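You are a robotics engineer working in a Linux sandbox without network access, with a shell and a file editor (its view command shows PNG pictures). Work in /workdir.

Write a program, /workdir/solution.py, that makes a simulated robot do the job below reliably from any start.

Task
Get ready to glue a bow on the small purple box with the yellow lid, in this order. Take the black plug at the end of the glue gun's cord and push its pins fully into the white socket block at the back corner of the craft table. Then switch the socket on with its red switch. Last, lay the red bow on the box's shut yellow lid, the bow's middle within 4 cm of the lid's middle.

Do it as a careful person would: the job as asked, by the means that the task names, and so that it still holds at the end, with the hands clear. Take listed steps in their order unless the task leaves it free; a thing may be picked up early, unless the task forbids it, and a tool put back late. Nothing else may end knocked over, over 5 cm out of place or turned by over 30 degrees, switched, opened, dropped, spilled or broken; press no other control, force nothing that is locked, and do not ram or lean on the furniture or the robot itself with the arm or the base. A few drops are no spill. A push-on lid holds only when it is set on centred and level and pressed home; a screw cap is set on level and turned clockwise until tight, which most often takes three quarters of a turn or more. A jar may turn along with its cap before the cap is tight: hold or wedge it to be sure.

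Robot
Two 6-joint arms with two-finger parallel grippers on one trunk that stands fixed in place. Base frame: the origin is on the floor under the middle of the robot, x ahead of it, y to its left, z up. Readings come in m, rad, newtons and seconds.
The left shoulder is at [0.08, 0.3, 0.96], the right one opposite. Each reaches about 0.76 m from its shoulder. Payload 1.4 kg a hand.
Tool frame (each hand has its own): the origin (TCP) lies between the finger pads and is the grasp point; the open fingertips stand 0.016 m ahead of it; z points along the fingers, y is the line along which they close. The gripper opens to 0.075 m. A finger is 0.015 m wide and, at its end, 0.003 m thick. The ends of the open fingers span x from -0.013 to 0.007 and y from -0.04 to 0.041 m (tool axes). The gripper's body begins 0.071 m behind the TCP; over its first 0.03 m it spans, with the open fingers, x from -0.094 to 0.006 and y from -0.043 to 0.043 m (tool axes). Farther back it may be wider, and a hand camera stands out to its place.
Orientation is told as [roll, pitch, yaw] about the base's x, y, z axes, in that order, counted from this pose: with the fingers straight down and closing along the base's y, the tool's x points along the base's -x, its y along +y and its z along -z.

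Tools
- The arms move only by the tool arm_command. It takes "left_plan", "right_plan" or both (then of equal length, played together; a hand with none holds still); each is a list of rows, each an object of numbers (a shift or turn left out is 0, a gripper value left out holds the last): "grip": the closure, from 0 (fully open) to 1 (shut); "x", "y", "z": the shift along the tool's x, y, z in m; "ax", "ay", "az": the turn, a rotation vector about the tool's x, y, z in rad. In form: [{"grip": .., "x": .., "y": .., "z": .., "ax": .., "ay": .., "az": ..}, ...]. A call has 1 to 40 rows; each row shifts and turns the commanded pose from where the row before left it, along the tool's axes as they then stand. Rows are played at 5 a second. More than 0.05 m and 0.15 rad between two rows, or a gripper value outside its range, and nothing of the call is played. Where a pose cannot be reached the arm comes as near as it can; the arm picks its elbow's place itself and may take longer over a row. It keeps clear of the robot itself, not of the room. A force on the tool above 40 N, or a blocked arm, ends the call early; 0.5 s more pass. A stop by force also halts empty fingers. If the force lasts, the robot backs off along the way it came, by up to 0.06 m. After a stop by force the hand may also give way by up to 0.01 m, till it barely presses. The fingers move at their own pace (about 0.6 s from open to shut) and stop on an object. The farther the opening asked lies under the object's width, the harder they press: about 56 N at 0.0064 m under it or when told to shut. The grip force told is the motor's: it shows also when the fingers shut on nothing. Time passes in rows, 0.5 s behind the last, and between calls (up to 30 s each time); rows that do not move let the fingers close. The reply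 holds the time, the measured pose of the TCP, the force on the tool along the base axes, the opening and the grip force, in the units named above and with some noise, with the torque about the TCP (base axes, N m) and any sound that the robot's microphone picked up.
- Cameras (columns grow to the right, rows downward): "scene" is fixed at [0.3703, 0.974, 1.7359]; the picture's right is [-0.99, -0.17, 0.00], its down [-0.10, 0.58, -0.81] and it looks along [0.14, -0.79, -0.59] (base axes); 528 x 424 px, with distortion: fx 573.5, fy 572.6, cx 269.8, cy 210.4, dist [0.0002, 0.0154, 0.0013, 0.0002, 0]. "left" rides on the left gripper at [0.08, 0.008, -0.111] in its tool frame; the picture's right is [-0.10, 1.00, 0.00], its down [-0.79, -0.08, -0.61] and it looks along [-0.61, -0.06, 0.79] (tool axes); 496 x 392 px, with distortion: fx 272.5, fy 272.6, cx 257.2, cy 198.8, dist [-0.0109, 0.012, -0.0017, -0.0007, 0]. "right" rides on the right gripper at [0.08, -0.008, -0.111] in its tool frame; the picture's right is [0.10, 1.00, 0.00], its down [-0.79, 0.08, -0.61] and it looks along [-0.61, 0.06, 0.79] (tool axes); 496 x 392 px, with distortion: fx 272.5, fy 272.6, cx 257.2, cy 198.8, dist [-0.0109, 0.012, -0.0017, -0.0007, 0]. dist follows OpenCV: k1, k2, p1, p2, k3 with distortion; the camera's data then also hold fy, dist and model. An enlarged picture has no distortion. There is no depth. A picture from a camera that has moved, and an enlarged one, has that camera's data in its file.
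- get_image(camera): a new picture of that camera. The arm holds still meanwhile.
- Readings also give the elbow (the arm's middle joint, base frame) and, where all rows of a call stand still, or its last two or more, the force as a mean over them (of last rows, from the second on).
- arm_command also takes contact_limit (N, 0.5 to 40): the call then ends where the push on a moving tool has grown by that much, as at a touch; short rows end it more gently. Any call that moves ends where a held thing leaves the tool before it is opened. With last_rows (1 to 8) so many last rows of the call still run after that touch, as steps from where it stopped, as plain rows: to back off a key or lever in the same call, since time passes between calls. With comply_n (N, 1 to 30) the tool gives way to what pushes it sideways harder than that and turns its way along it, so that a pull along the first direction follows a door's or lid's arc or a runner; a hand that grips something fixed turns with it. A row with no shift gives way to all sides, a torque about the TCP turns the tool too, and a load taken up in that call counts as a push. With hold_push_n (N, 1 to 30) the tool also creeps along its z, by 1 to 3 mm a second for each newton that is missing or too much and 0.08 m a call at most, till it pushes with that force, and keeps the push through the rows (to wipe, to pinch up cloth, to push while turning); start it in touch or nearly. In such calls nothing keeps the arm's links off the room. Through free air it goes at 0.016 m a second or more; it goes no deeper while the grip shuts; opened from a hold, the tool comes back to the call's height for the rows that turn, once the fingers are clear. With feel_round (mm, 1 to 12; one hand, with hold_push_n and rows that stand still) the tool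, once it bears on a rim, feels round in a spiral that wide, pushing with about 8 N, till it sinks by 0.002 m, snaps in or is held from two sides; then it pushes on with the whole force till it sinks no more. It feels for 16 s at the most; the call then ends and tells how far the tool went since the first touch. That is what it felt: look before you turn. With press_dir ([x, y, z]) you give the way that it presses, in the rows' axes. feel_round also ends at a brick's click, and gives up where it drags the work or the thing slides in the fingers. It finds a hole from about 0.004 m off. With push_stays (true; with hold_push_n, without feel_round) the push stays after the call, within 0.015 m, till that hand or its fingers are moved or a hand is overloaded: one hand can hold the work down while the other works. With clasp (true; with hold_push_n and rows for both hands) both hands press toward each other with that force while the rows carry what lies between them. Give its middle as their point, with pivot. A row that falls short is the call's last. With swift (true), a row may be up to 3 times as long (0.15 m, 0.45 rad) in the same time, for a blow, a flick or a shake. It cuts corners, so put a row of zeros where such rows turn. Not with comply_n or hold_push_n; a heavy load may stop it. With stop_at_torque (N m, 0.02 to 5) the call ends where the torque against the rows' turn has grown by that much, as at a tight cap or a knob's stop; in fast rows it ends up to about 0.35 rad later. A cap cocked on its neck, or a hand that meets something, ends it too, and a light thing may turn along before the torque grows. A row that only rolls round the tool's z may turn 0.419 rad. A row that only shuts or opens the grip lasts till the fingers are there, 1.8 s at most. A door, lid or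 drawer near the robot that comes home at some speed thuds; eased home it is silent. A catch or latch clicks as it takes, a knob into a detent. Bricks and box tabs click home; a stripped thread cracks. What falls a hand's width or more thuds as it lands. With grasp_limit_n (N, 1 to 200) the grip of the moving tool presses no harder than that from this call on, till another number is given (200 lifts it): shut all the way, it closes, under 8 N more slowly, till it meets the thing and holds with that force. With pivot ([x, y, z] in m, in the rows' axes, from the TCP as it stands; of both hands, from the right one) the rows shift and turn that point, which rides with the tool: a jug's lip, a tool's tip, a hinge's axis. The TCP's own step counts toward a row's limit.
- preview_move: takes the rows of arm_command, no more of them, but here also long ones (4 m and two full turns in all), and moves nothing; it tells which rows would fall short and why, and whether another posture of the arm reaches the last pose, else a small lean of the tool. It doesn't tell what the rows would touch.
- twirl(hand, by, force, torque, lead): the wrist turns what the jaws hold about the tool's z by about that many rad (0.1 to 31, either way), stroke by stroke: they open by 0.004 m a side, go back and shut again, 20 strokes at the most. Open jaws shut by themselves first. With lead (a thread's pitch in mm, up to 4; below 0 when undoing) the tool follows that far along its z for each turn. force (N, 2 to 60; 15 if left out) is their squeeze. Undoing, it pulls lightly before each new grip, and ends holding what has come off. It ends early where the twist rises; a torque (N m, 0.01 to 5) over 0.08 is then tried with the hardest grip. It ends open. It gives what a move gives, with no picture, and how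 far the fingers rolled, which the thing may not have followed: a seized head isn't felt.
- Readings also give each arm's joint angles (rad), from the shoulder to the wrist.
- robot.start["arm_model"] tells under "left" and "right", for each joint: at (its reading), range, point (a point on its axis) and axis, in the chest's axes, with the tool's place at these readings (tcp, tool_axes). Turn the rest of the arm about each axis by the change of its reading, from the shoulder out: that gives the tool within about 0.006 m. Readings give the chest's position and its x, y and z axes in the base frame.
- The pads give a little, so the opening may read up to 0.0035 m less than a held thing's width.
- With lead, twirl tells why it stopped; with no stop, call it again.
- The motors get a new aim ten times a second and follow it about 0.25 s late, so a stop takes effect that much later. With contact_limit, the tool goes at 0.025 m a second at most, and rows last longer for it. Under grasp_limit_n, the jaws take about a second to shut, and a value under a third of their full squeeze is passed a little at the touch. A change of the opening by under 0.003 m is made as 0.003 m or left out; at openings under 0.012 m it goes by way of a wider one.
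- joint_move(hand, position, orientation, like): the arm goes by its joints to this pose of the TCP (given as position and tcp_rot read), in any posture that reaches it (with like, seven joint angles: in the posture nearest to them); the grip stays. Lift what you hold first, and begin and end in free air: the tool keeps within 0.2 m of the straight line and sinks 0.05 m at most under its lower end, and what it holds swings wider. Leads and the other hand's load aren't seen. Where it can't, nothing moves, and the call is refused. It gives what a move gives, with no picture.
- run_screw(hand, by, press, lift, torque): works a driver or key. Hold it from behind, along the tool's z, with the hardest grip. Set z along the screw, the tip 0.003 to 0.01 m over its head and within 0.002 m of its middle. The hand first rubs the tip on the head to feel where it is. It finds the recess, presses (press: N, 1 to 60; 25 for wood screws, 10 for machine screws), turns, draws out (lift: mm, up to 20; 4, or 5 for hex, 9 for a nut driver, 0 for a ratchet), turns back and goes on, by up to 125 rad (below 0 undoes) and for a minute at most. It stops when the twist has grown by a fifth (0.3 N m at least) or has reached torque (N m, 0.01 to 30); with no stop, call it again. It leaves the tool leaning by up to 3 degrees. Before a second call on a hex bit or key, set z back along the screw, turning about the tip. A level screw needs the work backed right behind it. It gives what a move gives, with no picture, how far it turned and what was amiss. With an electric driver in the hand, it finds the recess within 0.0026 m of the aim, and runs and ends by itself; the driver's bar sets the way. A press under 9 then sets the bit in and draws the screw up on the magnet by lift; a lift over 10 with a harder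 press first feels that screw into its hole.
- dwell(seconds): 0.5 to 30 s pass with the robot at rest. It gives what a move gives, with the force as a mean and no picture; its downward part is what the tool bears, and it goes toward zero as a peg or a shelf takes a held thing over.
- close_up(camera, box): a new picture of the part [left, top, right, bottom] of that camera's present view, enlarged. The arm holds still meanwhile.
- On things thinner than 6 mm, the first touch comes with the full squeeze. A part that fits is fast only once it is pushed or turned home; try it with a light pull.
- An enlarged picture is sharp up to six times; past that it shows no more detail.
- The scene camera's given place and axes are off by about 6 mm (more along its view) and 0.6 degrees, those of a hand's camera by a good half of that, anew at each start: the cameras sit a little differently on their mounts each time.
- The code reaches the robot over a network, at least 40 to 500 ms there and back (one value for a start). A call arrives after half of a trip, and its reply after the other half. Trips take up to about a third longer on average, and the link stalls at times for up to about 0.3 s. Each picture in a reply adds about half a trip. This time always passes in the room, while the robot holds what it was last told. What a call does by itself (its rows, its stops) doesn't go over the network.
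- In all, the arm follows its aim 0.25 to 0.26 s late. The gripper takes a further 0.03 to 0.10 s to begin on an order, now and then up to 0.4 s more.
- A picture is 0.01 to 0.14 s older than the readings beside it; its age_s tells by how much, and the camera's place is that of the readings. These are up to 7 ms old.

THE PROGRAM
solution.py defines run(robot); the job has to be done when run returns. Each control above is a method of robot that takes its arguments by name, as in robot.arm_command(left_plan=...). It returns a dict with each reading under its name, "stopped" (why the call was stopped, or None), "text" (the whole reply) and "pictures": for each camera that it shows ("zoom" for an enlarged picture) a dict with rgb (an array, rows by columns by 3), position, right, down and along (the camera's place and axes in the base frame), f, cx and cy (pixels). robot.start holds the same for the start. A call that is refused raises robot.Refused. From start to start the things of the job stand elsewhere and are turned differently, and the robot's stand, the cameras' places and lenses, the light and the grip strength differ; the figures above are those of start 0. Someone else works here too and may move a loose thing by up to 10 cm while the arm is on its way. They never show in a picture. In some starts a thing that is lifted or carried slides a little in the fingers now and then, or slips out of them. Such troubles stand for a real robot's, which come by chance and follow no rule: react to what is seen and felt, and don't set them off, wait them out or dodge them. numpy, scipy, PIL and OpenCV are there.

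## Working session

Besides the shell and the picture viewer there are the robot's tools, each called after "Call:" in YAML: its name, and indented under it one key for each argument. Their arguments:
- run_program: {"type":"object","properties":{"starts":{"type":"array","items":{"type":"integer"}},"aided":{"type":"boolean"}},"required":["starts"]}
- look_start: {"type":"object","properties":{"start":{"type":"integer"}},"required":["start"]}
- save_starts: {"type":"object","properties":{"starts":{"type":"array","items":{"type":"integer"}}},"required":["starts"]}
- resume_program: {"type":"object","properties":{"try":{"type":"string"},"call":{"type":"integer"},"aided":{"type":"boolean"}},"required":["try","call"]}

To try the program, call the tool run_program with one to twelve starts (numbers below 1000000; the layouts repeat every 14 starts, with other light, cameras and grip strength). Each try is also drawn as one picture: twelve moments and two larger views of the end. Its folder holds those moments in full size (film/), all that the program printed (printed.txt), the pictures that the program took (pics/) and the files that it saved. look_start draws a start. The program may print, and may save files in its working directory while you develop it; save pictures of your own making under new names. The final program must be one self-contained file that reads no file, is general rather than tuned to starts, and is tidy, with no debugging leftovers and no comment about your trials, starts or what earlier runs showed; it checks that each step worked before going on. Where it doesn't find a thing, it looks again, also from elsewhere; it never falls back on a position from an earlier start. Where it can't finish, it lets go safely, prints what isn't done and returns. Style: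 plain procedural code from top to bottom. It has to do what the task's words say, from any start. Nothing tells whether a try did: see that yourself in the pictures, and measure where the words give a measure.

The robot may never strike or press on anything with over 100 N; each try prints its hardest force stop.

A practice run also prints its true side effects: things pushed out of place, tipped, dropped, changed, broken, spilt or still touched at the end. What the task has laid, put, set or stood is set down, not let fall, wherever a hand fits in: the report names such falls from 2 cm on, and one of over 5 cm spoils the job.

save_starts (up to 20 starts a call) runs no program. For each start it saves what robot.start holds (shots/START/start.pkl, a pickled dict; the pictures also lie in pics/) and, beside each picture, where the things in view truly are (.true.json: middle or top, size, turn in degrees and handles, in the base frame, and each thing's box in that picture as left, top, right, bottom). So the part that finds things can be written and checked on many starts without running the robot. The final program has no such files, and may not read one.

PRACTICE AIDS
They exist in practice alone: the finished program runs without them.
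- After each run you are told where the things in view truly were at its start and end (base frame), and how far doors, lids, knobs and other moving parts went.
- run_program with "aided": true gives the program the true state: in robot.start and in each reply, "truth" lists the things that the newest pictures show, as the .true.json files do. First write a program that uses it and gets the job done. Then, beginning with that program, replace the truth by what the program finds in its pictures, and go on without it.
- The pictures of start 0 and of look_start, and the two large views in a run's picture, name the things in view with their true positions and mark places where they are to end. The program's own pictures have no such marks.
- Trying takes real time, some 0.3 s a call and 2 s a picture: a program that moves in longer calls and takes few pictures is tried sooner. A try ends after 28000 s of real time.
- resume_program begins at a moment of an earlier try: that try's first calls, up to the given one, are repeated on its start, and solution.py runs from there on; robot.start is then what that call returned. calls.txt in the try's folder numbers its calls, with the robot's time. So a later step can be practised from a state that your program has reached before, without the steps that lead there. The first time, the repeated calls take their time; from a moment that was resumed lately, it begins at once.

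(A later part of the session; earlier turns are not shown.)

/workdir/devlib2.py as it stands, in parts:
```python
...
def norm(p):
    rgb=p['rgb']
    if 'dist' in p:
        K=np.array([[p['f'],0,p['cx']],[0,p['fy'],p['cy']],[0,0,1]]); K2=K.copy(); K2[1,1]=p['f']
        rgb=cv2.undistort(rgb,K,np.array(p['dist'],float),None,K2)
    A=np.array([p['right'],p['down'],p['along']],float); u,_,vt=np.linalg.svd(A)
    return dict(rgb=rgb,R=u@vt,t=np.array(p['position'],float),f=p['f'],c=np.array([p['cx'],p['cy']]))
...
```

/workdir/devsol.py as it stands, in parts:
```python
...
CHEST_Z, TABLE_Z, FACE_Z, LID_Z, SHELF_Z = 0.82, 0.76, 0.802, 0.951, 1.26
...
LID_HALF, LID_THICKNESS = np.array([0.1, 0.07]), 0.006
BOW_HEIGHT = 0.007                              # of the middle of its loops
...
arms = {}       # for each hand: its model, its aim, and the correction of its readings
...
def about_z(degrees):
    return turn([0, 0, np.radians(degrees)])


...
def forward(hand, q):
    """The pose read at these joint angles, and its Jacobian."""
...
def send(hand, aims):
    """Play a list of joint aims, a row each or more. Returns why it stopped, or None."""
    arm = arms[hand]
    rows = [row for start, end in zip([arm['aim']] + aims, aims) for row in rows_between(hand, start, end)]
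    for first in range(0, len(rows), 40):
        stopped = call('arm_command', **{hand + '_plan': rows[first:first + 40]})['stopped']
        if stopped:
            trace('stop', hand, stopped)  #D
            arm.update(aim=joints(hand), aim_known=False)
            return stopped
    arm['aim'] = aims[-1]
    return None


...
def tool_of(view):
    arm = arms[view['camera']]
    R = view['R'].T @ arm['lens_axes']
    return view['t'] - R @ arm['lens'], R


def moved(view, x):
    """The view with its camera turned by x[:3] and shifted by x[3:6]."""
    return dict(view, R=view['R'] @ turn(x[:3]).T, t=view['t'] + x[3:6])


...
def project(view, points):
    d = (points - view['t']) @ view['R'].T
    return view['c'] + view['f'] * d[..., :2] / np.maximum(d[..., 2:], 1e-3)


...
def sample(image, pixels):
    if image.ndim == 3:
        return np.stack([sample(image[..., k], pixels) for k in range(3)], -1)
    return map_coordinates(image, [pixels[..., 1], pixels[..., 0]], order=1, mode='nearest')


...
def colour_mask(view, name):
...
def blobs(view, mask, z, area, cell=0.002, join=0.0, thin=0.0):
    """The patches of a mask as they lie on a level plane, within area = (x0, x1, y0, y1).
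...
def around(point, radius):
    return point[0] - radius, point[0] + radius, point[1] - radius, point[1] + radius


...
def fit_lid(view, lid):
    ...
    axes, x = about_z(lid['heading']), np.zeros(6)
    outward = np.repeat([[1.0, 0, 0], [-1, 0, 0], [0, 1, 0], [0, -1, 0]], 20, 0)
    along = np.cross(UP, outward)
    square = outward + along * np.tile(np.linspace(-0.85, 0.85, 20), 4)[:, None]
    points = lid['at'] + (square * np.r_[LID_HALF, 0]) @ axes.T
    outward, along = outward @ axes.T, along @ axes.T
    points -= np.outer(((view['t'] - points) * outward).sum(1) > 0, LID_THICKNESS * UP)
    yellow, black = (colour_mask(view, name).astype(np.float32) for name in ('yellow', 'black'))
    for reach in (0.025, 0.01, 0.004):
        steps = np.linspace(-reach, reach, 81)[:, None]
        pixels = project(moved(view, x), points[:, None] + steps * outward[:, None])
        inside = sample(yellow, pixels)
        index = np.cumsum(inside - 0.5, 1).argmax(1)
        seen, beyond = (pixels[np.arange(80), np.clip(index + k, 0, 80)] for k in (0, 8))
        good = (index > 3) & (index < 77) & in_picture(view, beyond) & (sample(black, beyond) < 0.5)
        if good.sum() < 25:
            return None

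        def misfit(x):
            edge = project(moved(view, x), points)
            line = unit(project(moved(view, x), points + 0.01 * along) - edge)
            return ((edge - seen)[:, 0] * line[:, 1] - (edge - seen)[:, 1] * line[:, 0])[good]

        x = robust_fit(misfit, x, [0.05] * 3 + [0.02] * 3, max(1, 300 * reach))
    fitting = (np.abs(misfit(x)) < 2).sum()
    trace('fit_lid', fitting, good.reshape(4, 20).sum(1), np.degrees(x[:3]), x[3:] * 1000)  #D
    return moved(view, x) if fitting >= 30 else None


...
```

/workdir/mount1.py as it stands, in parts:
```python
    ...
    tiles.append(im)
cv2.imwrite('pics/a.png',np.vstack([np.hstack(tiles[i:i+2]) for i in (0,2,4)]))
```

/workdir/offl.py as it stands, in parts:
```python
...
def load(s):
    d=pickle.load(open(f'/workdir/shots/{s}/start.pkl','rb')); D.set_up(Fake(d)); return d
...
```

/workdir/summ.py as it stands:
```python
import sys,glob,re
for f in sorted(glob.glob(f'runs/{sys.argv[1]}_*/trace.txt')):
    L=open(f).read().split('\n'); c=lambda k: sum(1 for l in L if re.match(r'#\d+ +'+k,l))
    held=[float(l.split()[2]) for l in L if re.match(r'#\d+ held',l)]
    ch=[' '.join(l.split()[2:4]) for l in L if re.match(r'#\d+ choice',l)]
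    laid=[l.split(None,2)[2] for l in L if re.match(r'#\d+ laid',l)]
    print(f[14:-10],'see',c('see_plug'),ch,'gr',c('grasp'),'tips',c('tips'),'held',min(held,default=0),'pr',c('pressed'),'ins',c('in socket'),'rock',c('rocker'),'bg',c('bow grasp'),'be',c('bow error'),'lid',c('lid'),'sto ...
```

Call:
run_program:
  starts: [235,249,232,228,225,236]

```text
start 235: the program ran to its end; ended at 150 s after 133 calls; force stops 0; side effects: none; picture: runs/034_start235/film.png
truly, at the start (base frame, m): glue gun plug middle [0.537, 0.111, 0.841], turned 43.0 degrees; table socket middle [0.63, 0.35, 0.791], turned -90.0 degrees; socket switch middle [0.63, 0.282, 0.803], turned to -11.0 degrees (shut -11.0, open 11.0); bow middle [0.537, -0.234, 0.825], turned -78.0 degrees; keepsake box middle [0.501, -0.416, 0.882], turned 112.0 degrees; ink pad middle [0.365, -0.2, 0.827], turned -93.0 degrees; rubber stamp middle [0.37, -0.1, 0.851], turned -82.0 degrees; stick-on gem middle [0.495, -0.13, 0.825], turned -90.0 degrees; glue gun cord middle [0.314, 0.202, 0.788]; backing card middle [0.495, -0.107, 0.82], turned -90.0 degrees; stick-on gem middle [0.495, -0.085, 0.825], turned -90.0 degrees; hot glue stick middle [0.49, 0.47, 0.867], slid to 0.0 (shut 0.0, open 0.049); top craft chest drawer middle [0.452, -0.18, 0.697], slid to 0.0 (shut 0.0, open 0.353); keepsake box drawer middle [0.518, -0.409, 0.842], slid to 0.0 (shut 0.0, open 0.095); keepsake box lid middle [0.505, -0.415, 0.948], turned to -0.0 degrees (shut 0.0, open 110.0); glue gun middle [0.49, 0.554, 0.815], turned 90.0 degrees
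truly, at the end (base frame, m): glue gun plug middle [0.63, 0.35, 0.805], turned 90.0 degrees; table socket middle [0.63, 0.35, 0.791], turned -90.0 degrees; socket switch middle [0.63, 0.282, 0.803], turned to 11.0 degrees (shut -11.0, open 11.0); bow middle [0.507, -0.423, 0.956], turned -22.0 degrees; keepsake box middle [0.501, -0.418, 0.882], turned 112.0 degrees; keepsake box lid middle [0.504, -0.416, 0.948], turned to -0.0 degrees (shut 0.0, open 110.0); hot glue stick middle [0.49, 0.47, 0.867], slid to 0.0 (shut 0.0, open 0.049); ink pad middle [0.365, -0.2, 0.827], turned -93.0 degrees; glue gun cord middle [0.393, 0.29, 0.795]; keepsake box drawer middle [0.518, -0.411, 0.842], slid to 0.0001 (shut 0.0, open 0.095); rubber stamp middle [0.37, -0.1, 0.851], turned -82.0 degrees; glue gun middle [0.49, 0.554, 0.815], turned 90.0 degrees; glue gun trigger middle [0.49, 0.547, 0.807], turned to -0.0 degrees (shut 0.0, open 24.0); stick-on gem middle [0.495, -0.13, 0.825], turned -90.0 degrees; backing card middle [0.495, -0.107, 0.82], turned -90.0 degrees; stick-on gem middle [0.495, -0.085, 0.825], turned -90.0 degrees
truly, parts that move: socket switch turns from -11 (shut) to 11 (open) degrees: -11 at the start, -11 to 11 on the way, 11 at the end; hot glue stick slides from 0 (shut) to 49 (open) mm: 0 at the start, 0 to 0 on the way, 0 at the end; top craft chest drawer slides from 0 (shut) to 353 (open) mm: 0 at the start, 0 to 0 on the way, 0 at the end; keepsake box drawer slides from 0 (shut) to 95 (open) mm: 0 at the start, 0 to 0.1 on the way, 0.1 at the end; keepsake box lid turns from 0 (shut) to 110 (open) degrees: -0 at the start, -0 to -0 on the way, -0 at the end; glue gun trigger turns from 0 (shut) to 24 (open) degrees: -0 at the start, -0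 to -0 on the way, -0 at the end; small spray bottle trigger turns from 0 (shut) to 20 (open) degrees: -0 at the start, -0 to -0 on the way, -0 at the end; dial turns from 0 (shut) to 355 (open) degrees: 0 at the start, 0 to 0 on the way, 0 at the end
All done.

start 249: the program ran to its end; ended at 209 s after 175 calls; force stops 0; side effects: none; picture: runs/034_start249/film.png
truly, at the start (base frame, m): glue gun plug middle [0.537, 0.111, 0.841], turned 43.0 degrees; table socket middle [0.63, 0.35, 0.791], turned -90.0 degrees; socket switch middle [0.63, 0.282, 0.803], turned to -11.0 degrees (shut -11.0, open 11.0); bow middle [0.537, -0.234, 0.825], turned -78.0 degrees; keepsake box middle [0.501, -0.416, 0.882], turned 112.0 degrees; ink pad middle [0.365, -0.2, 0.827], turned -93.0 degrees; rubber stamp middle [0.37, -0.1, 0.851], turned -82.0 degrees; stick-on gem middle [0.495, -0.13, 0.825], turned -90.0 degrees; glue gun cord middle [0.314, 0.202, 0.788]; backing card middle [0.495, -0.107, 0.82], turned -90.0 degrees; stick-on gem middle [0.495, -0.085, 0.825], turned -90.0 degrees; hot glue stick middle [0.49, 0.47, 0.867], slid to 0.0 (shut 0.0, open 0.049); top craft chest drawer middle [0.452, -0.18, 0.697], slid to 0.0 (shut 0.0, open 0.353); keepsake box drawer middle [0.518, -0.409, 0.842], slid to 0.0 (shut 0.0, open 0.095); keepsake box lid middle [0.505, -0.415, 0.948], turned to -0.0 degrees (shut 0.0, open 110.0); glue gun middle [0.49, 0.554, 0.815], turned 90.0 degrees
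truly, at the end (base frame, m): glue gun plug middle [0.63, 0.35, 0.805], turned 90.0 degrees; table socket middle [0.63, 0.35, 0.791], turned -90.0 degrees; socket switch middle [0.63, 0.282, 0.803], turned to 11.0 degrees (shut -11.0, open 11.0); bow middle [0.5, -0.42, 0.956], turned -22.0 degrees; keepsake box middle [0.501, -0.417, 0.882], turned 112.0 degrees; keepsake box lid middle [0.504, -0.415, 0.948], turned to -0.0 degrees (shut 0.0, open 110.0); hot glue stick middle [0.49, 0.47, 0.867], slid to 0.0 (shut 0.0, open 0.049); ink pad middle [0.365, -0.2, 0.827], turned -93.0 degrees; glue gun cord middle [0.392, 0.29, 0.795]; keepsake box drawer middle [0.518, -0.41, 0.842], slid to 0.0 (shut 0.0, open 0.095); rubber stamp middle [0.37, -0.1, 0.851], turned -82.0 degrees; glue gun middle [0.49, 0.554, 0.815], turned 90.0 degrees; glue gun trigger middle [0.49, 0.547, 0.807], turned to -0.0 degrees (shut 0.0, open 24.0); stick-on gem middle [0.495, -0.13, 0.825], turned -90.0 degrees; backing card middle [0.495, -0.107, 0.82], turned -90.0 degrees; stick-on gem middle [0.495, -0.085, 0.825], turned -90.0 degrees
truly, parts that move: socket switch turns from -11 (shut) to 11 (open) degrees: -11 at the start, -11 to 11 on the way, 11 at the end; hot glue stick slides from 0 (shut) to 49 (open) mm: 0 at the start, 0 to 0 on the way, 0 at the end; top craft chest drawer slides from 0 (shut) to 353 (open) mm: 0 at the start, 0 to 0 on the way, 0 at the end; keepsake box drawer slides from 0 (shut) to 95 (open) mm: 0 at the start, 0 to 0 on the way, 0 at the end; keepsake box lid turns from 0 (shut) to 110 (open) degrees: -0 at the start, -0 to -0 on the way, -0 at the end; glue gun trigger turns from 0 (shut) to 24 (open) degrees: -0 at the start, -0 to -0 on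 the way, -0 at the end; small spray bottle trigger turns from 0 (shut) to 20 (open) degrees: -0 at the start, -0 to -0 on the way, -0 at the end; dial turns from 0 (shut) to 355 (open) degrees: 0 at the start, 0 to 0 on the way, 0 at the end
All done.

start 232: the program ran to its end; ended at 165 s after 138 calls; force stops 0; side effects: none; picture: runs/034_start232/film.png
truly, at the start (base frame, m): glue gun plug middle [0.424, 0.13, 0.841], turned -133.0 degrees; table socket middle [0.68, 0.35, 0.791], turned -90.0 degrees; socket switch middle [0.68, 0.282, 0.803], turned to -11.0 degrees (shut -11.0, open 11.0); bow middle [0.636, -0.24, 0.825], turned -74.0 degrees; keepsake box middle [0.502, -0.421, 0.882], turned -98.0 degrees; ink pad middle [0.415, -0.2, 0.827], turned -93.0 degrees; glue gun cord middle [0.275, 0.386, 0.772]; keepsake box drawer middle [0.484, -0.419, 0.842], slid to 0.0 (shut 0.0, open 0.095); hot glue stick middle [0.54, 0.47, 0.867], slid to 0.0 (shut 0.0, open 0.049); rubber stamp middle [0.42, -0.1, 0.851], turned -82.0 degrees; keepsake box lid middle [0.498, -0.42, 0.948], turned to -0.0 degrees (shut 0.0, open 110.0); glue gun middle [0.54, 0.554, 0.815], turned 90.0 degrees; glue gun trigger middle [0.54, 0.547, 0.807], turned to -0.0 degrees (shut 0.0, open 24.0); top craft chest drawer middle [0.502, -0.18, 0.697], slid to 0.0 (shut 0.0, open 0.353); bead jar middle [0.72, 0.12, 0.866], turned -90.0 degrees; bead jar lid middle [0.72, 0.12, 0.909], turned -90.0 degrees
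truly, at the end (base frame, m): glue gun plug middle [0.68, 0.35, 0.805], turned -90.0 degrees; table socket middle [0.68, 0.35, 0.791], turned -90.0 degrees; socket switch middle [0.68, 0.282, 0.803], turned to 11.0 degrees (shut -11.0, open 11.0); bow middle [0.502, -0.425, 0.956], turned -50.0 degrees; keepsake box middle [0.504, -0.422, 0.882], turned -98.0 degrees; keepsake box lid middle [0.501, -0.421, 0.948], turned to -0.0 degrees (shut 0.0, open 110.0); keepsake box drawer middle [0.487, -0.419, 0.842], slid to 0.0 (shut 0.0, open 0.095); ink pad middle [0.415, -0.2, 0.827], turned -93.0 degrees; glue gun cord middle [0.359, 0.418, 0.767]; hot glue stick middle [0.54, 0.47, 0.867], slid to 0.0 (shut 0.0, open 0.049); rubber stamp middle [0.42, -0.1, 0.851], turned -82.0 degrees; glue gun middle [0.54, 0.554, 0.815], turned 90.0 degrees; stick-on gem middle [0.545, -0.13, 0.825], turned -90.0 degrees; backing card middle [0.545, -0.107, 0.82], turned -90.0 degrees; stick-on gem middle [0.545, -0.085, 0.825], turned -90.0 degrees; top craft chest drawer middle [0.502, -0.18, 0.697], slid to 0.0 (shut 0.0, open 0.353)
truly, parts that move: socket switch turns from -11 (shut) to 11 (open) degrees: -11 at the start, -11 to 11 on the way, 11 at the end; keepsake box drawer slides from 0 (shut) to 95 (open) mm: 0 at the start, 0 to 0 on the way, 0 at the end; hot glue stick slides from 0 (shut) to 49 (open) mm: 0 at the start, 0 to 0 on the way, 0 at the end; keepsake box lid turns from 0 (shut) to 110 (open) degrees: -0 at the start, -0 to -0 on the way, -0 at the end; glue gun trigger turns from 0 (shut) to 24 (open) degrees: -0 at the start, -0 to -0 on the way, -0 at the end; top craft chest drawer slides from 0 (shut) to 353 (open) mm: 0 at the start, 0 to 0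 on the way, 0 at the end; small spray bottle trigger turns from 0 (shut) to 20 (open) degrees: -0 at the start, -0 to -0 on the way, -0 at the end; dial turns from 0 (shut) to 355 (open) degrees: 0 at the start, 0 to 0 on the way, 0 at the end
All done.

start 228: the program ran to its end; ended at 167 s after 132 calls; force stops 0; side effects: none; picture: runs/034_start228/film.png
truly, at the start (base frame, m): glue gun plug middle [0.479, 0.118, 0.841], turned 74.0 degrees; table socket middle [0.68, 0.4, 0.791], turned -90.0 degrees; socket switch middle [0.68, 0.332, 0.803], turned to -11.0 degrees (shut -11.0, open 11.0); bow middle [0.621, -0.223, 0.825], turned -55.0 degrees; keepsake box middle [0.499, -0.423, 0.882], turned -98.0 degrees; glue gun cord middle [0.35, 0.386, 0.778]; ink pad middle [0.415, -0.15, 0.827], turned -93.0 degrees; keepsake box drawer middle [0.481, -0.42, 0.842], slid to 0.0 (shut 0.0, open 0.095); keepsake box lid middle [0.495, -0.422, 0.948], turned to -0.0 degrees (shut 0.0, open 110.0); hot glue stick middle [0.54, 0.52, 0.867], slid to 0.0 (shut 0.0, open 0.049); rubber stamp middle [0.42, -0.05, 0.851], turned -82.0 degrees; top craft chest drawer middle [0.502, -0.13, 0.697], slid to 0.0 (shut 0.0, open 0.353); glue gun middle [0.54, 0.604, 0.815], turned 90.0 degrees; bead jar middle [0.72, 0.17, 0.866], turned -90.0 degrees; bead jar lid middle [0.72, 0.17, 0.909], turned -90.0 degrees; backing card middle [0.545, -0.057, 0.82], turned -90.0 degrees
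truly, at the end (base frame, m): glue gun plug middle [0.68, 0.4, 0.805], turned 90.0 degrees; table socket middle [0.68, 0.4, 0.791], turned -90.0 degrees; socket switch middle [0.68, 0.332, 0.803], turned to 11.0 degrees (shut -11.0, open 11.0); bow middle [0.495, -0.416, 0.956], turned -49.0 degrees; keepsake box middle [0.502, -0.422, 0.882], turned -98.0 degrees; keepsake box lid middle [0.498, -0.421, 0.948], turned to -0.0 degrees (shut 0.0, open 110.0); keepsake box drawer middle [0.484, -0.419, 0.842], slid to 0.0003 (shut 0.0, open 0.095); ink pad middle [0.415, -0.15, 0.827], turned -93.0 degrees; hot glue stick middle [0.54, 0.52, 0.867], slid to 0.0 (shut 0.0, open 0.049); glue gun cord middle [0.43, 0.47, 0.768]; rubber stamp middle [0.42, -0.05, 0.851], turned -82.0 degrees; stick-on gem middle [0.545, -0.08, 0.825], turned -90.0 degrees; backing card middle [0.545, -0.057, 0.82], turned -90.0 degrees
truly, parts that move: socket switch turns from -11 (shut) to 11 (open) degrees: -11 at the start, -11 to 11 on the way, 11 at the end; keepsake box drawer slides from 0 (shut) to 95 (open) mm: 0 at the start, 0 to 0.3 on the way, 0.3 at the end; keepsake box lid turns from 0 (shut) to 110 (open) degrees: -0 at the start, -0 to -0 on the way, -0 at the end; hot glue stick slides from 0 (shut) to 49 (open) mm: 0 at the start, 0 to 0 on the way, 0 at the end; top craft chest drawer slides from 0 (shut) to 353 (open) mm: 0 at the start, 0 to 0 on the way, 0 at the end; small spray bottle trigger turns from 0 (shut) to 20 (open) degrees: -0 at the start, -0 to -0 on the way, -0 at the end; dial turns from 0 (shut) to 355 (open) degrees: 0 at the start, 0 to 0 on the way, 0 at the end
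All done.

start 225: the program ran to its end; ended at 222 s after 176 calls; force stops 0; side effects: none; picture: runs/034_start225/film.png
truly, at the start (base frame, m): glue gun plug middle [0.454, 0.136, 0.841], turned -95.0 degrees; table socket middle [0.68, 0.35, 0.791], turned -90.0 degrees; socket switch middle [0.68, 0.282, 0.803], turned to -11.0 degrees (shut -11.0, open 11.0); bow middle [0.556, -0.231, 0.825], turned -18.0 degrees; keepsake box middle [0.54, -0.414, 0.882], turned -71.0 degrees; ink pad middle [0.415, -0.2, 0.827], turned -93.0 degrees; glue gun cord middle [0.274, 0.381, 0.774]; hot glue stick middle [0.54, 0.47, 0.867], slid to 0.0 (shut 0.0, open 0.049); rubber stamp middle [0.42, -0.1, 0.851], turned -82.0 degrees; keepsake box drawer middle [0.523, -0.42, 0.842], slid to 0.0 (shut 0.0, open 0.095); keepsake box lid middle [0.536, -0.415, 0.948], turned to -0.0 degrees (shut 0.0, open 110.0); glue gun middle [0.54, 0.554, 0.815], turned 90.0 degrees; glue gun trigger middle [0.54, 0.547, 0.807], turned to -0.0 degrees (shut 0.0, open 24.0); top craft chest drawer middle [0.502, -0.18, 0.697], slid to 0.0 (shut 0.0, open 0.353); stick-on gem middle [0.545, -0.13, 0.825], turned -90.0 degrees; backing card middle [0.545, -0.107, 0.82], turned -90.0 degrees
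truly, at the end (base frame, m): glue gun plug middle [0.68, 0.35, 0.805], turned -90.0 degrees; table socket middle [0.68, 0.35, 0.791], turned -90.0 degrees; socket switch middle [0.68, 0.282, 0.803], turned to 11.0 degrees (shut -11.0, open 11.0); bow middle [0.541, -0.423, 0.956], turned -23.0 degrees; keepsake box middle [0.54, -0.416, 0.882], turned -71.0 degrees; keepsake box lid middle [0.536, -0.417, 0.948], turned to -0.0 degrees (shut 0.0, open 110.0); ink pad middle [0.415, -0.2, 0.827], turned -93.0 degrees; keepsake box drawer middle [0.523, -0.422, 0.842], slid to 0.0 (shut 0.0, open 0.095); glue gun cord middle [0.365, 0.425, 0.768]; hot glue stick middle [0.54, 0.47, 0.867], slid to 0.0 (shut 0.0, open 0.049); rubber stamp middle [0.42, -0.1, 0.851], turned -82.0 degrees; glue gun middle [0.54, 0.554, 0.815], turned 90.0 degrees; glue gun trigger middle [0.54, 0.547, 0.807], turned to -0.0 degrees (shut 0.0, open 24.0); stick-on gem middle [0.545, -0.13, 0.825], turned -90.0 degrees; backing card middle [0.545, -0.107, 0.82], turned -90.0 degrees; stick-on gem middle [0.545, -0.085, 0.825], turned -90.0 degrees
truly, parts that move: socket switch turns from -11 (shut) to 11 (open) degrees: -11 at the start, -11 to 11 on the way, 11 at the end; hot glue stick slides from 0 (shut) to 49 (open) mm: 0 at the start, 0 to 0 on the way, 0 at the end; keepsake box drawer slides from 0 (shut) to 95 (open) mm: 0 at the start, 0 to 0 on the way, 0 at the end; keepsake box lid turns from 0 (shut) to 110 (open) degrees: -0 at the start, -0 to -0 on the way, -0 at the end; glue gun trigger turns from 0 (shut) to 24 (open) degrees: -0 at the start, -0 to -0 on the way, -0 at the end; top craft chest drawer slides from 0 (shut) to 353 (open) mm: 0 at the start, 0 to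 0 on the way, 0 at the end; small spray bottle trigger turns from 0 (shut) to 20 (open) degrees: -0 at the start, -0 to -0 on the way, -0 at the end; dial turns from 0 (shut) to 355 (open) degrees: 0 at the start, 0 to 0 on the way, 0 at the end
Not done: lay the bow on the lid (the red bow could not be measured).

start 236: the program ran to its end; ended at 202 s after 137 calls; force stops 0; side effects: none; picture: runs/034_start236/film.png
truly, at the start (base frame, m): glue gun plug middle [0.49, 0.012, 0.841], turned -162.0 degrees; table socket middle [0.63, 0.35, 0.791], turned -90.0 degrees; socket switch middle [0.63, 0.282, 0.803], turned to -11.0 degrees (shut -11.0, open 11.0); bow middle [0.525, -0.239, 0.825], turned 102.0 degrees; keepsake box middle [0.493, -0.4, 0.882], turned 5.0 degrees; ink pad middle [0.365, -0.2, 0.827], turned -93.0 degrees; rubber stamp middle [0.37, -0.1, 0.851], turned -82.0 degrees; stick-on gem middle [0.495, -0.13, 0.825], turned -90.0 degrees; glue gun cord middle [0.276, 0.338, 0.778]; backing card middle [0.495, -0.107, 0.82], turned -90.0 degrees; stick-on gem middle [0.495, -0.085, 0.825], turned -90.0 degrees; hot glue stick middle [0.49, 0.47, 0.867], slid to 0.0 (shut 0.0, open 0.049); top craft chest drawer middle [0.452, -0.18, 0.697], slid to 0.0 (shut 0.0, open 0.353); keepsake box lid middle [0.493, -0.404, 0.948], turned to -0.0 degrees (shut 0.0, open 110.0); glue gun middle [0.49, 0.554, 0.815], turned 90.0 degrees; sponge middle [0.62, -0.12, 0.836]
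truly, at the end (base frame, m): glue gun plug middle [0.63, 0.35, 0.805], turned -90.0 degrees; table socket middle [0.63, 0.35, 0.791], turned -90.0 degrees; socket switch middle [0.63, 0.282, 0.803], turned to 11.0 degrees (shut -11.0, open 11.0); bow middle [0.492, -0.403, 0.956], turned 168.0 degrees; keepsake box middle [0.493, -0.4, 0.882], turned 5.0 degrees; keepsake box lid middle [0.493, -0.404, 0.948], turned to -0.0 degrees (shut 0.0, open 110.0); hot glue stick middle [0.49, 0.47, 0.867], slid to 0.0 (shut 0.0, open 0.049); ink pad middle [0.365, -0.2, 0.827], turned -93.0 degrees; glue gun cord middle [0.287, 0.402, 0.768]; glue gun middle [0.49, 0.554, 0.815], turned 90.0 degrees; rubber stamp middle [0.37, -0.1, 0.851], turned -82.0 degrees; glue gun trigger middle [0.49, 0.547, 0.807], turned to -0.0 degrees (shut 0.0, open 24.0); stick-on gem middle [0.495, -0.13, 0.825], turned -90.0 degrees; backing card middle [0.495, -0.107, 0.82], turned -90.0 degrees; stick-on gem middle [0.495, -0.085, 0.825], turned -90.0 degrees; dial middle [0.67, -0.23, 0.868], turned to 0.0 degrees (shut 0.0, open 355.0)
truly, parts that move: socket switch turns from -11 (shut) to 11 (open) degrees: -11 at the start, -11 to 11 on the way, 11 at the end; hot glue stick slides from 0 (shut) to 49 (open) mm: 0 at the start, 0 to 0 on the way, 0 at the end; top craft chest drawer slides from 0 (shut) to 353 (open) mm: 0 at the start, 0 to 0 on the way, 0 at the end; keepsake box lid turns from 0 (shut) to 110 (open) degrees: -0 at the start, -0 to -0 on the way, -0 at the end; glue gun trigger turns from 0 (shut) to 24 (open) degrees: -0 at the start, -0 to -0 on the way, -0 at the end; small spray bottle trigger turns from 0 (shut) to 20 (open) degrees: -0 at the start, -0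 to -0 on the way, -0 at the end; dial turns from 0 (shut) to 355 (open) degrees: 0 at the start, 0 to 0 on the way, 0 at the end
All done.
```

```bash
cd /workdir; python3 summ.py 034 | cut -c1-200; grep -h " lag " runs/034_*/trace.txt | grep -v tips | cut -c1-90 | head -30; awk '{split($1,a,"#"); if (a[2]>=118) print}' runs/034_start225/trace.txt | grep -v -E "see_lid|fit_lid" | cut -c1-120 | head -24
cat > /tmp/a5.py <<'EOF'
import pickle, numpy as np, glob, cv2
import devsol as D
from devsol import *
D.VERBOSE=False
tiles=[]
for f in sorted(glob.glob('runs/03[34]_*/probes.pkl')):
    for p in pickle.load(open(f,'rb')):
        if p['fn']!='see_bow': continue
        view=dict(p['view'],rgb=p['view']['rgb'].astype(np.float32)); near,radius=p['a']
        red=colour_mask(view,'red')
        for b in blobs(view, red, near[2], around(near, radius), 0.001, join=0.016):
            if 0.045 < b['length'] < 0.095 and 0.012 < b['width'] < 0.5 * b['length']:
                points = b['points'][sample(red.astype(np.float32), project(view, b['points'])) > 0.5]
                along = (points - b['at']) @ about_z(b['heading'])[:, 0] / b['length']
                widths = np.histogram(along, np.linspace(-0.45, 0.45, 16))[0]
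                loop = min((along < 0).sum(), (along > 0).sum()) * b['area'] / len(b['points'])
                ratio=widths[4:11].min()/min(widths[:6].max(), widths[9:].max())
                if loop<3.3e-4 or ratio>0.68:
                    print(f[5:17],p['n'],view['camera'],np.round(b['at'],3),f'{loop*1e4:.1f} {ratio:.2f}')
                    u=project(view,b['at']); s=int(view['f']*0.06/np.linalg.norm(b['at']-view['t']))
                    t=cv2.resize(cv2.getRectSubPix(p['view']['rgb'],(2*s,2*s),tuple(u)),(200,200)); cv2.putText(t,f"{f[14:17]}#{p['n']}",(2,14),0,0.5,(255,255,255)); tiles.append(t)
tiles=tiles[:24]; tiles+=[tiles[0]*0]*(-len(tiles)%6)
cv2.imwrite('pics/a.png',np.vstack([np.hstack(tiles[i:i+6]) for i in range(0,len(tiles),6)])[...,::-1])
EOF
PYTHONPATH=.:$PYTHONPATH python3 /tmp/a5.py
```

```text
225 see 2 ['0 42'] gr 6 tips 12 held 0.7 pr 2 ins 1 rock 2 bg 1 be 4 lid 4 stops #63lB #64lB #151rB ['None True'] #64snap #78click #151the right forearm leant on something, up to 12 N #156the right fo
228 see 7 ['180 45'] gr 3 tips 12 held 0.73 pr 1 ins 1 rock 2 bg 1 be 3 lid 4 stops #64lB ['[-5.8 6.5 7.0] True'] #64snap #78click
232 see 10 ['0 42'] gr 5 tips 10 held 0.69 pr 2 ins 1 rock 2 bg 1 be 3 lid 4 stops #65lB #66lB ['[-1.8 -2.9 7.0] True'] #66snap #83click
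235 see 2 ['180 36'] gr 5 tips 12 held 0.73 pr 1 ins 1 rock 2 bg 1 be 3 lid 4 stops #63lB ['[0.1 -5.4 7.0] True'] #63snap #77click
236 see 2 ['0 36'] gr 6 tips 11 held 0.73 pr 1 ins 1 rock 2 bg 1 be 3 lid 4 stops #62lB ['[-5.5 1.3 7.0] True'] #62snap #77click
249 see 4 ['180 36'] gr 7 tips 16 held 0.71 pr 1 ins 1 rock 2 bg 2 be 5 lid 5 stops #75lB ['[-6.0 -3.3 7.0] True'] #75snap #89click
#93 lag right None [4.1 0.6 16.4] True
#107 lag right None [5.5 1.3 10.8] True
#144 lag right None [4.5 -0.3 19.5] True
#151 lag right stopped in row 8 (right hand): the arm was blocked; the commanded pose is n
#156 lag right None [-10.6 -74.5 -12.5] False
#176 lag right None [9.2 -0.3 8.8] True
#66 lag left None [7.9 -0.0 18.8] False
#70 lag left None [2.9 1.1 12.4] True
#82 lag left None [-2.3 -0.6 -11.7] True
#96 lag right None [2.4 -0.1 10.8] True
#68 lag left None [6.1 0.2 18.5] False
#100 lag right None [-3.1 0.3 12.4] True
#103 lag right None [4.1 2.4 10.4] True
#65 lag left None [5.1 0.1 15.5] False
#97 lag right None [-1.7 8.2 -10.7] True
#13 lag left None [4.1 0.7 11.7] True
#64 lag left None [7.1 1.2 10.6] False
#78 lag left None [2.9 -1.0 11.1] True
#77 lag left None [5.3 0.1 15.9] False
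#120 down [9.3 8.8 8.5 8.2 5.5 2.3 -0.9 -2.5 -2.7 -2.8 -2.9 -3.1 -3.2]
#121 touched [0.552 -0.235 0.817] [0.551 -0.235 0.827]
#122   red [0.552 -0.233 0.827] 0.061 0.020 10.590 166.060
#122 see_bow 1 None
#122 bow error [0.8 1.6 0.0]
#123 gap 0.018 14.800
#126 lid {'at': array([ 0.5388, -0.4128,  0.951 ]), 'heading': 114} [-0.8 -4.2 2.9] [0.0 0.0 6.4]
#128 lid {'at': array([ 0.5378, -0.4163,  0.951 ]), 'heading': 111} [-0.9 -4.6 0.2] [0.0 0.0 4.1]
#141 down [10.1 10.3 9.1 8.3 5.3 1.8 1.2 -0.3 -0.6 -0.9 -1.1 -1.3 -1.4]
#144 lag right None [4.5 -0.3 19.5] True
#148 lid {'at': array([ 0.5632, -0.4063,  0.951 ]), 'heading': 114} [1.3 -2.9 3.2] [0.0 0.0 8.2]
#148   red [0.580 -0.418 0.958] 0.071 0.021 13.060 163.074
#148 see_bow 1 None
#148 laid None True
#150   red [0.619 -0.568 0.827] 0.070 0.024 14.660 156.172
#150 see_bow 1 None
#151    text: ['the right forearm leant on something, up to 12 N']
#151 stop right stopped in row 8 (right hand): the arm was blocked; the commanded pose is now the measured one
#151 lag right stopped in row 8 (right hand): the arm was blocked; the commanded pose is now the measured one [10.6 -17.
#152 see_bow 0 None
#155   red [0.619 -0.568 0.827] 0.070 0.024 14.560 156.125
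#155 see_bow 1 None
#156    text: ['the right forearm leant on something, up to 32 N', 'hardest press of base, trunk or arm so far: 32 N']
#156 lag right None [-10.6 -74.5 -12.5] False
033_start219 105 right [ 0.462 -0.23   0.827] 2.8 0.10
033_start221 185 scene [ 0.75  -0.29   0.827] 4.3 0.98
033_start221 188 right [ 0.746 -0.255  0.827] 9.2 0.99
033_start221 196 scene [ 0.75  -0.29   0.827] 4.3 0.96
034_start249 117 scene [ 0.666 -0.258  0.827] 3.4 0.71
```

View /workdir/pics/a.png

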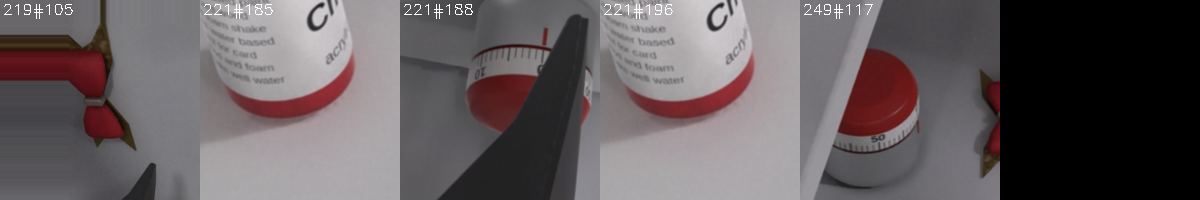

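```bash
cd /workdir; cat > /tmp/a6.py <<'EOF'
import pickle, numpy as np, cv2
import devsol as D
from devsol import *
tiles=[]
for p in pickle.load(open('runs/034_start225/probes.pkl','rb')):
    if p['n']>=126 and p['view']['camera']=='right' and p['fn'] in('fit_lid','see_bow'):
        arms.update(p['arms']); t,R=tool_of(p['view']); a,A,_=forward('right',arms['right']['aim'])
        print(p['n'],p['fn'],t,np.round(arms['right']['aim'],2), R[:,2])
        if p['fn']=='fit_lid' and p['n']>=128:
            im=p['view']['rgb'].copy(); lid=p['a'][0]; c=lid['at']+np.array([[1,1,0],[1,-1,0],[-1,-1,0],[-1,1,0]])*np.r_[LID_HALF,0]@about_z(lid['heading']).T
            if p['out']: cv2.polylines(im,[np.int32(project(p['out'],c))],True,(0,255,0),1)
            tiles.append(im)
        if p['fn']=='see_bow' and p['n']==148: print(repr(p['out']['at'][2]-BOW_HEIGHT-LID_Z))
import glob
for f in sorted(glob.glob('runs/034_start225/film/*'))[9:11]: print(f); tiles.append(cv2.resize(cv2.imread(f)[...,::-1],(496,392)))
cv2.imwrite('pics/a.png',np.vstack([np.hstack(tiles[:2]),np.hstack(tiles[-2:])])[...,::-1])
EOF
PYTHONPATH=.:$PYTHONPATH python3 /tmp/a6.py; sed -n '148,158p' runs/034_start225/calls.txt | tr '\n' ';'; grep -E "leant" runs/034_start225/trace.txt
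```

```text
126 fit_lid [ 0.4782 -0.3915  1.0717] [-0.19  0.58  0.65  1.5   1.67  0.2 ] [ 0.3941 -0.1694 -0.9033]
128 fit_lid [ 0.5311 -0.4124  1.0024] [-0.22  0.79  0.66  1.32  1.65  0.18] [ 0.3945 -0.1656 -0.9038]
148 fit_lid [ 0.4487 -0.3939  1.0837] [-0.24  0.34  1.    1.34  1.57  0.  ] [ 0.4843 -0.1257 -0.8658]
148 see_bow [ 0.4487 -0.3939  1.0878] [-0.24  0.34  1.    1.34  1.57  0.  ] [ 0.4638 -0.0688 -0.8833]
np.float64(8.104628079763643e-15)
152 see_bow [ 0.5057 -0.5387  1.0112] [-0.51  0.79  0.65  1.27  1.44 -0.34] [ 0.4769 -0.0421 -0.878 ]
158 see_bow [ 0.518  -0.5127  1.018 ] [-0.52  0.88  0.46  1.44  1.17 -0.75] [ 0.5119  0.2198 -0.8305]
163 see_bow [ 0.5344 -0.5259  1.0009] [-0.42  0.92  0.44  1.32  1.65  0.05] [ 0.4329 -0.2033 -0.8782]
168 see_bow [ 0.5447 -0.4921  1.0031] [-0.32  0.91  0.44  1.35  1.87  0.45] [ 0.361  -0.3638 -0.8586]
runs/034_start225/film/09_179s.png
runs/034_start225/film/10_204s.png
148 193.1 s get_image;149 195.3 s get_image;150 195.8 s close_up;151 198.4 s arm_command;152 198.7 s close_up;153 199.1 s get_image;154 199.5 s get_image;155 199.9 s close_up;156 201.9 s arm_command;157 203.0 s joint_move;158 203.2 s close_up;#151    text: ['the right forearm leant on something, up to 12 N']
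#156    text: ['the right forearm leant on something, up to 32 N', 'hardest press of base, trunk or arm so far: 32 N']
#157    text: ['the right forearm leant on something, up to 36 N', 'hardest press of base, trunk or arm so far: 33 N']
```

View /workdir/pics/a.png

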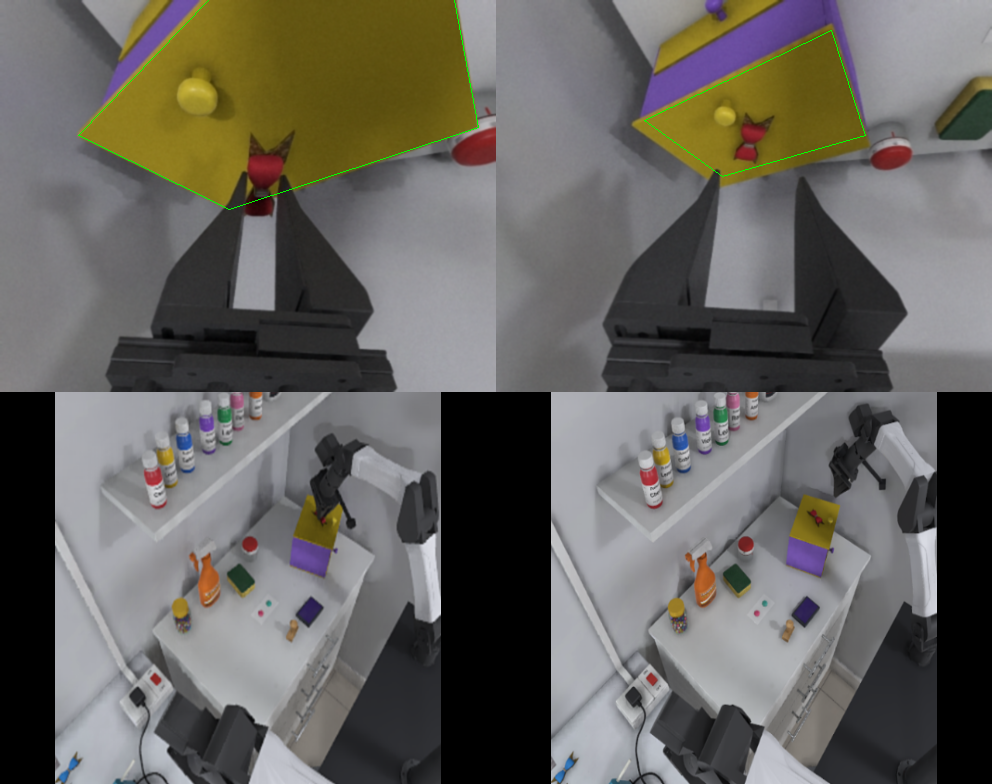

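```bash
cd /workdir; cat > /tmp/a7.py <<'EOF'
import pickle, numpy as np, glob, cv2, inspect, re
import devsol as D
from devsol import *
D.VERBOSE=False
src=inspect.getsource(D.fit_lid)
def variant(*subs):
    s=src.replace("return moved(view, x) if fitting >= 30 else None","return x, fitting, good.sum()").replace('return None','return x, 0, good.sum()')
    for a,b in subs: assert a in s,a; s=s.replace(a,b)
    g=dict(vars(D)); exec(s,g); return g['fit_lid']
V=[variant(), variant(("(0.025, 0.01, 0.004)","(0.04, 0.025, 0.015, 0.008, 0.004)")),
   variant(("(0.025, 0.01, 0.004)","(0.04, 0.025, 0.015, 0.008, 0.004)"),("300 * reach","600 * reach"))]
rows=[]; ratios=[]
for f in sorted(glob.glob('runs/03[34]_*/probes.pkl')+glob.glob('runs/024_*/probes.pkl')):
    for p in pickle.load(open(f,'rb')):
        view=dict(p['view'],rgb=p['view']['rgb'].astype(np.float32))
        if p['fn']=='fit_lid':
            r=[v(view,p['a'][0]) for v in V]; rows.append([(a[1],a[2]) for a in r])
            if min(a[1] for a in r)<45 or min(a[1]/a[2] for a in r)<0.85: print(f[5:17],p['n'],*[f"| {a[1]}/{a[2]} {np.round(np.degrees(a[0][:3]),1)} {np.round(a[0][3:]*1000)}" for a in r])
        if p['fn']=='see_bow' and p['out'] and len(p['a'])==2:
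            b=p['out']; red=colour_mask(view,'red')
            points = b['points'][sample(red.astype(np.float32), project(view, b['points'])) > 0.5]
            along = (points - b['at']) @ about_z(b['heading'])[:, 0] / b['length']
            widths = np.histogram(along, np.linspace(-0.45, 0.45, 16))[0]
            ratios.append((round(widths[4:11].min()/min(widths[:6].max(), widths[9:].max()),2),view['camera'],f[14:17],p['n']))
rows=np.array(rows); print(len(rows),rows[...,0].mean(0),rows[...,0].min(0)); print(len(ratios),[(float(a),*b) for a,*b in sorted(ratios)[-12:]])
EOF
PYTHONPATH=.:$PYTHONPATH python3 /tmp/a7.py
```

```text
024_start101 131 | 44/48 [ 0.8 -0.9  0.2] [-3. -2.  1.] | 44/48 [ 0.8 -0.9  0.2] [-3. -2.  1.] | 45/48 [ 0.6 -0.3  0. ] [-1. -1.  2.]
024_start102 118 | 44/44 [-0.3 -1.1 -2.4] [ 2. -4. -6.] | 45/45 [-0.4 -0.9 -2.6] [ 3. -3. -5.] | 44/44 [-0.1 -0.8 -2.2] [ 2. -4. -4.]
024_start104 114 | 41/41 [-0.9  1.2 -0.1] [1. 5. 4.] | 41/41 [-0.8  1.1 -0. ] [1. 5. 4.] | 41/41 [-0.4  1.  -0. ] [-1.  3.  4.]
024_start107 123 | 43/43 [ 0.3 -0.  -0.1] [-3.  1.  2.] | 43/43 [ 0.3  0.  -0.1] [-3.  2.  2.] | 42/42 [ 0.2  0.  -0.1] [-3.  2.  2.]
024_start108 120 | 50/50 [-0.8 -1.1 -1.3] [-12.  20.   1.] | 51/51 [-0.8 -1.1 -1.2] [-12.  20.   1.] | 43/43 [-0.4 -1.4 -0.6] [-14.  16.   0.]
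024_start108 127 | 46/46 [ 0.2 -0.4 -5.7] [12. -4. -4.] | 46/46 [ 0.4 -0.5 -5.5] [11. -5. -4.] | 44/44 [ 0.7 -0.3 -4.7] [10. -7. -3.]
033_start213 118 | 41/46 [ 0.6 -0.9  0.1] [-3. -2.  2.] | 41/46 [ 0.6 -0.9  0.1] [-3. -2.  2.] | 41/45 [ 0.4 -0.4 -0. ] [-1. -1.  3.]
033_start216 117 | 42/42 [-0.4  0.9  0. ] [ 2. -0.  4.] | 42/42 [-0.4  0.9  0. ] [1. 0. 4.] | 42/42 [-0.2  0.7  0. ] [ 0. -0.  3.]
033_start219 141 | 38/38 [-0.2 -0.2 -0. ] [-3.  2.  2.] | 38/38 [-0.2 -0.1 -0.1] [-3.  1.  2.] | 38/38 [-0.1 -0.1 -0.1] [-3.  1.  2.]
033_start220 79 | 51/56 [ 0.1  0.4 -5.6] [-22.  29.  17.] | 61/64 [-1.8  0.4 -7.5] [-21.  44.  16.] | 43/50 [ 2.   0.2 -3.3] [-23.  11.  16.]
033_start220 118 | 36/37 [-1.5 -1.8 -0.3] [-15.  14.  -3.] | 42/42 [-2.3 -2.3  0.5] [-20.  20.  -5.] | 30/31 [ 0.1 -1.3 -0.5] [-11.   3.  -0.]
033_start220 120 | 47/49 [-0.9 -0.6 -1.9] [-2. 13. -1.] | 48/48 [-2.2  1.8 -3.6] [-0. 43.  8.] | 39/46 [-1.2  1.7 -1.3] [-8. 33. 12.]
033_start221 160 | 0/23 [0. 0. 0.] [0. 0. 0.] | 0/23 [-0.1  0.3  0.5] [-1. -3. -2.] | 0/22 [-0.   0.1  0.1] [-0. -3. -0.]
033_start222 131 | 41/42 [ 0.2  0.7 -0.1] [2. 2. 3.] | 41/42 [ 0.2  0.7 -0.1] [2. 2. 3.] | 41/42 [ 0.1  0.7 -0.1] [2. 2. 3.]
034_start225 148 | 41/41 [2.1 1.6 3.1] [ -4. -19.  10.] | 77/77 [1.  3.8 2.7] [ 16. -11.  -3.] | 77/77 [0.7 3.2 2.3] [15. -8. -7.]
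034_start228 116 | 43/43 [ 0.1 -0.6 -2.8] [ 4. -0. -3.] | 43/43 [ 0.1 -0.6 -2.8] [ 4. -0. -3.] | 43/43 [ 0.3 -0.6 -2.5] [ 3. -1. -2.]
034_start236 118 | 43/43 [ 0.2  0.5 -0.2] [1. 2. 2.] | 42/42 [ 0.2  0.4 -0.2] [1. 2. 2.] | 43/43 [ 0.1  0.4 -0.2] [0. 2. 2.]
123 [63.935  64.4146 63.7236] [0 0 0]
206 [(0.14, 'scene', '219', 97), (0.16, 'right', '228', 110), (0.27, 'right', '106', 97), (0.28, 'right', '232', 104), (0.31, 'right', '218', 99), (0.39, 'right', '106', 107), (0.46, 'right', '106', 139), (0.47, 'right', '232', 113), (0.51, 'right', '106', 123), (0.51, 'right', '218', 126), (0.52, 'right', '218', 109), (0.53, 'right', '218', 143)]
```

```bash
cd /workdir; cat > /tmp/a8.py <<'EOF'
exec(open('/tmp/a7.py').read().split('rows=[]')[0])
tiles=[]
for p in pickle.load(open('runs/033_start220/probes.pkl','rb')):
    if p['fn']=='fit_lid' and p['n'] in (79,118,120):
        view=dict(p['view'],rgb=p['view']['rgb'].astype(np.float32)); im=p['view']['rgb'].copy(); lid=p['a'][0]; print(lid)
        c=lid['at']+np.array([[1,1,0],[1,-1,0],[-1,-1,0],[-1,1,0]])*np.r_[LID_HALF,0]@about_z(lid['heading']).T
        cv2.polylines(im,[np.int32(project(view,c))],True,(255,255,255),1)
        for v,col in zip(V,((255,0,0),(0,255,0),(0,100,255))): cv2.polylines(im,[np.int32(project(moved(view,v(view,lid)[0]),c))],True,col,1)
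        tiles.append(im)
cv2.imwrite('pics/a.png',np.hstack(tiles)[...,::-1])
EOF
PYTHONPATH=.:$PYTHONPATH python3 /tmp/a8.py; grep -E "lid" runs/033_start220/trace.txt | cut -c1-150
```

```text
{'at': array([ 0.564, -0.38 ,  0.951]), 'heading': 93}
{'at': array([ 0.564, -0.356,  0.951]), 'heading': 96}
{'at': array([ 0.572, -0.372,  0.951]), 'heading': 93}
#77 see_lid 1.261 {'at': array([ 0.588, -0.392,  0.951]), 'heading': 105} None
#79 see_lid 1.123 {'at': array([ 0.564, -0.38 ,  0.951]), 'heading': 93} None
#79 fit_lid 51 [13.0 9.0 20.0 14.0] [0.1 0.4 -5.6] [-22.4 29.0 17.4]
#79 lid {'at': array([ 0.5889, -0.3966,  0.951 ]), 'heading': 93} [0.1 0.4 -5.6] [0.0 0.0 16.4]
#118 see_lid 0.650 {'at': array([ 0.564, -0.356,  0.951]), 'heading': 96} None
#118 fit_lid 36 [0.0 20.0 6.0 11.0] [-1.5 -1.8 -0.3] [-15.1 14.3 -3.4]
#118 lid {'at': array([ 0.5798, -0.37  ,  0.951 ]), 'heading': 96} [-1.3 -1.5 -5.9] [0.0 0.0 4.5]
#120 see_lid 0.974 {'at': array([ 0.572, -0.372,  0.951]), 'heading': 93} None
#120 fit_lid 47 [0.0 20.0 10.0 19.0] [-0.8 -0.6 -1.9] [-1.7 12.6 -1.2]
#120 lid {'at': array([ 0.5764, -0.381 ,  0.951 ]), 'heading': 93} [-2.1 -2.1 -7.8] [0.0 0.0 5.6]
#122 see_lid 0.962 {'at': array([ 0.588, -0.388,  0.951]), 'heading': 87} None
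#122 fit_lid 63 [14.0 19.0 15.0 15.0] [-2.0 2.0 -9.2] [18.5 28.3 2.8]
#122 lid {'at': array([ 0.5842, -0.4005,  0.951 ]), 'heading': 87} [-4.4 0.0 -16.9] [0.0 0.0 8.1]
#138 see_lid 1.140 {'at': array([ 0.584, -0.4  ,  0.951]), 'heading': 105} None
#140 see_lid 1.231 {'at': array([ 0.568, -0.44 ,  0.951]), 'heading': 84} None
#140 fit_lid 80 [20.0 20.0 20.0 20.0] [-0.6 -0.9 -2.1] [-6.6 10.7 -2.3]
#140 lid {'at': array([ 0.5748, -0.4457,  0.951 ]), 'heading': 84} [-4.9 -0.9 -19.0] [0.0 0.0 8.2]
```

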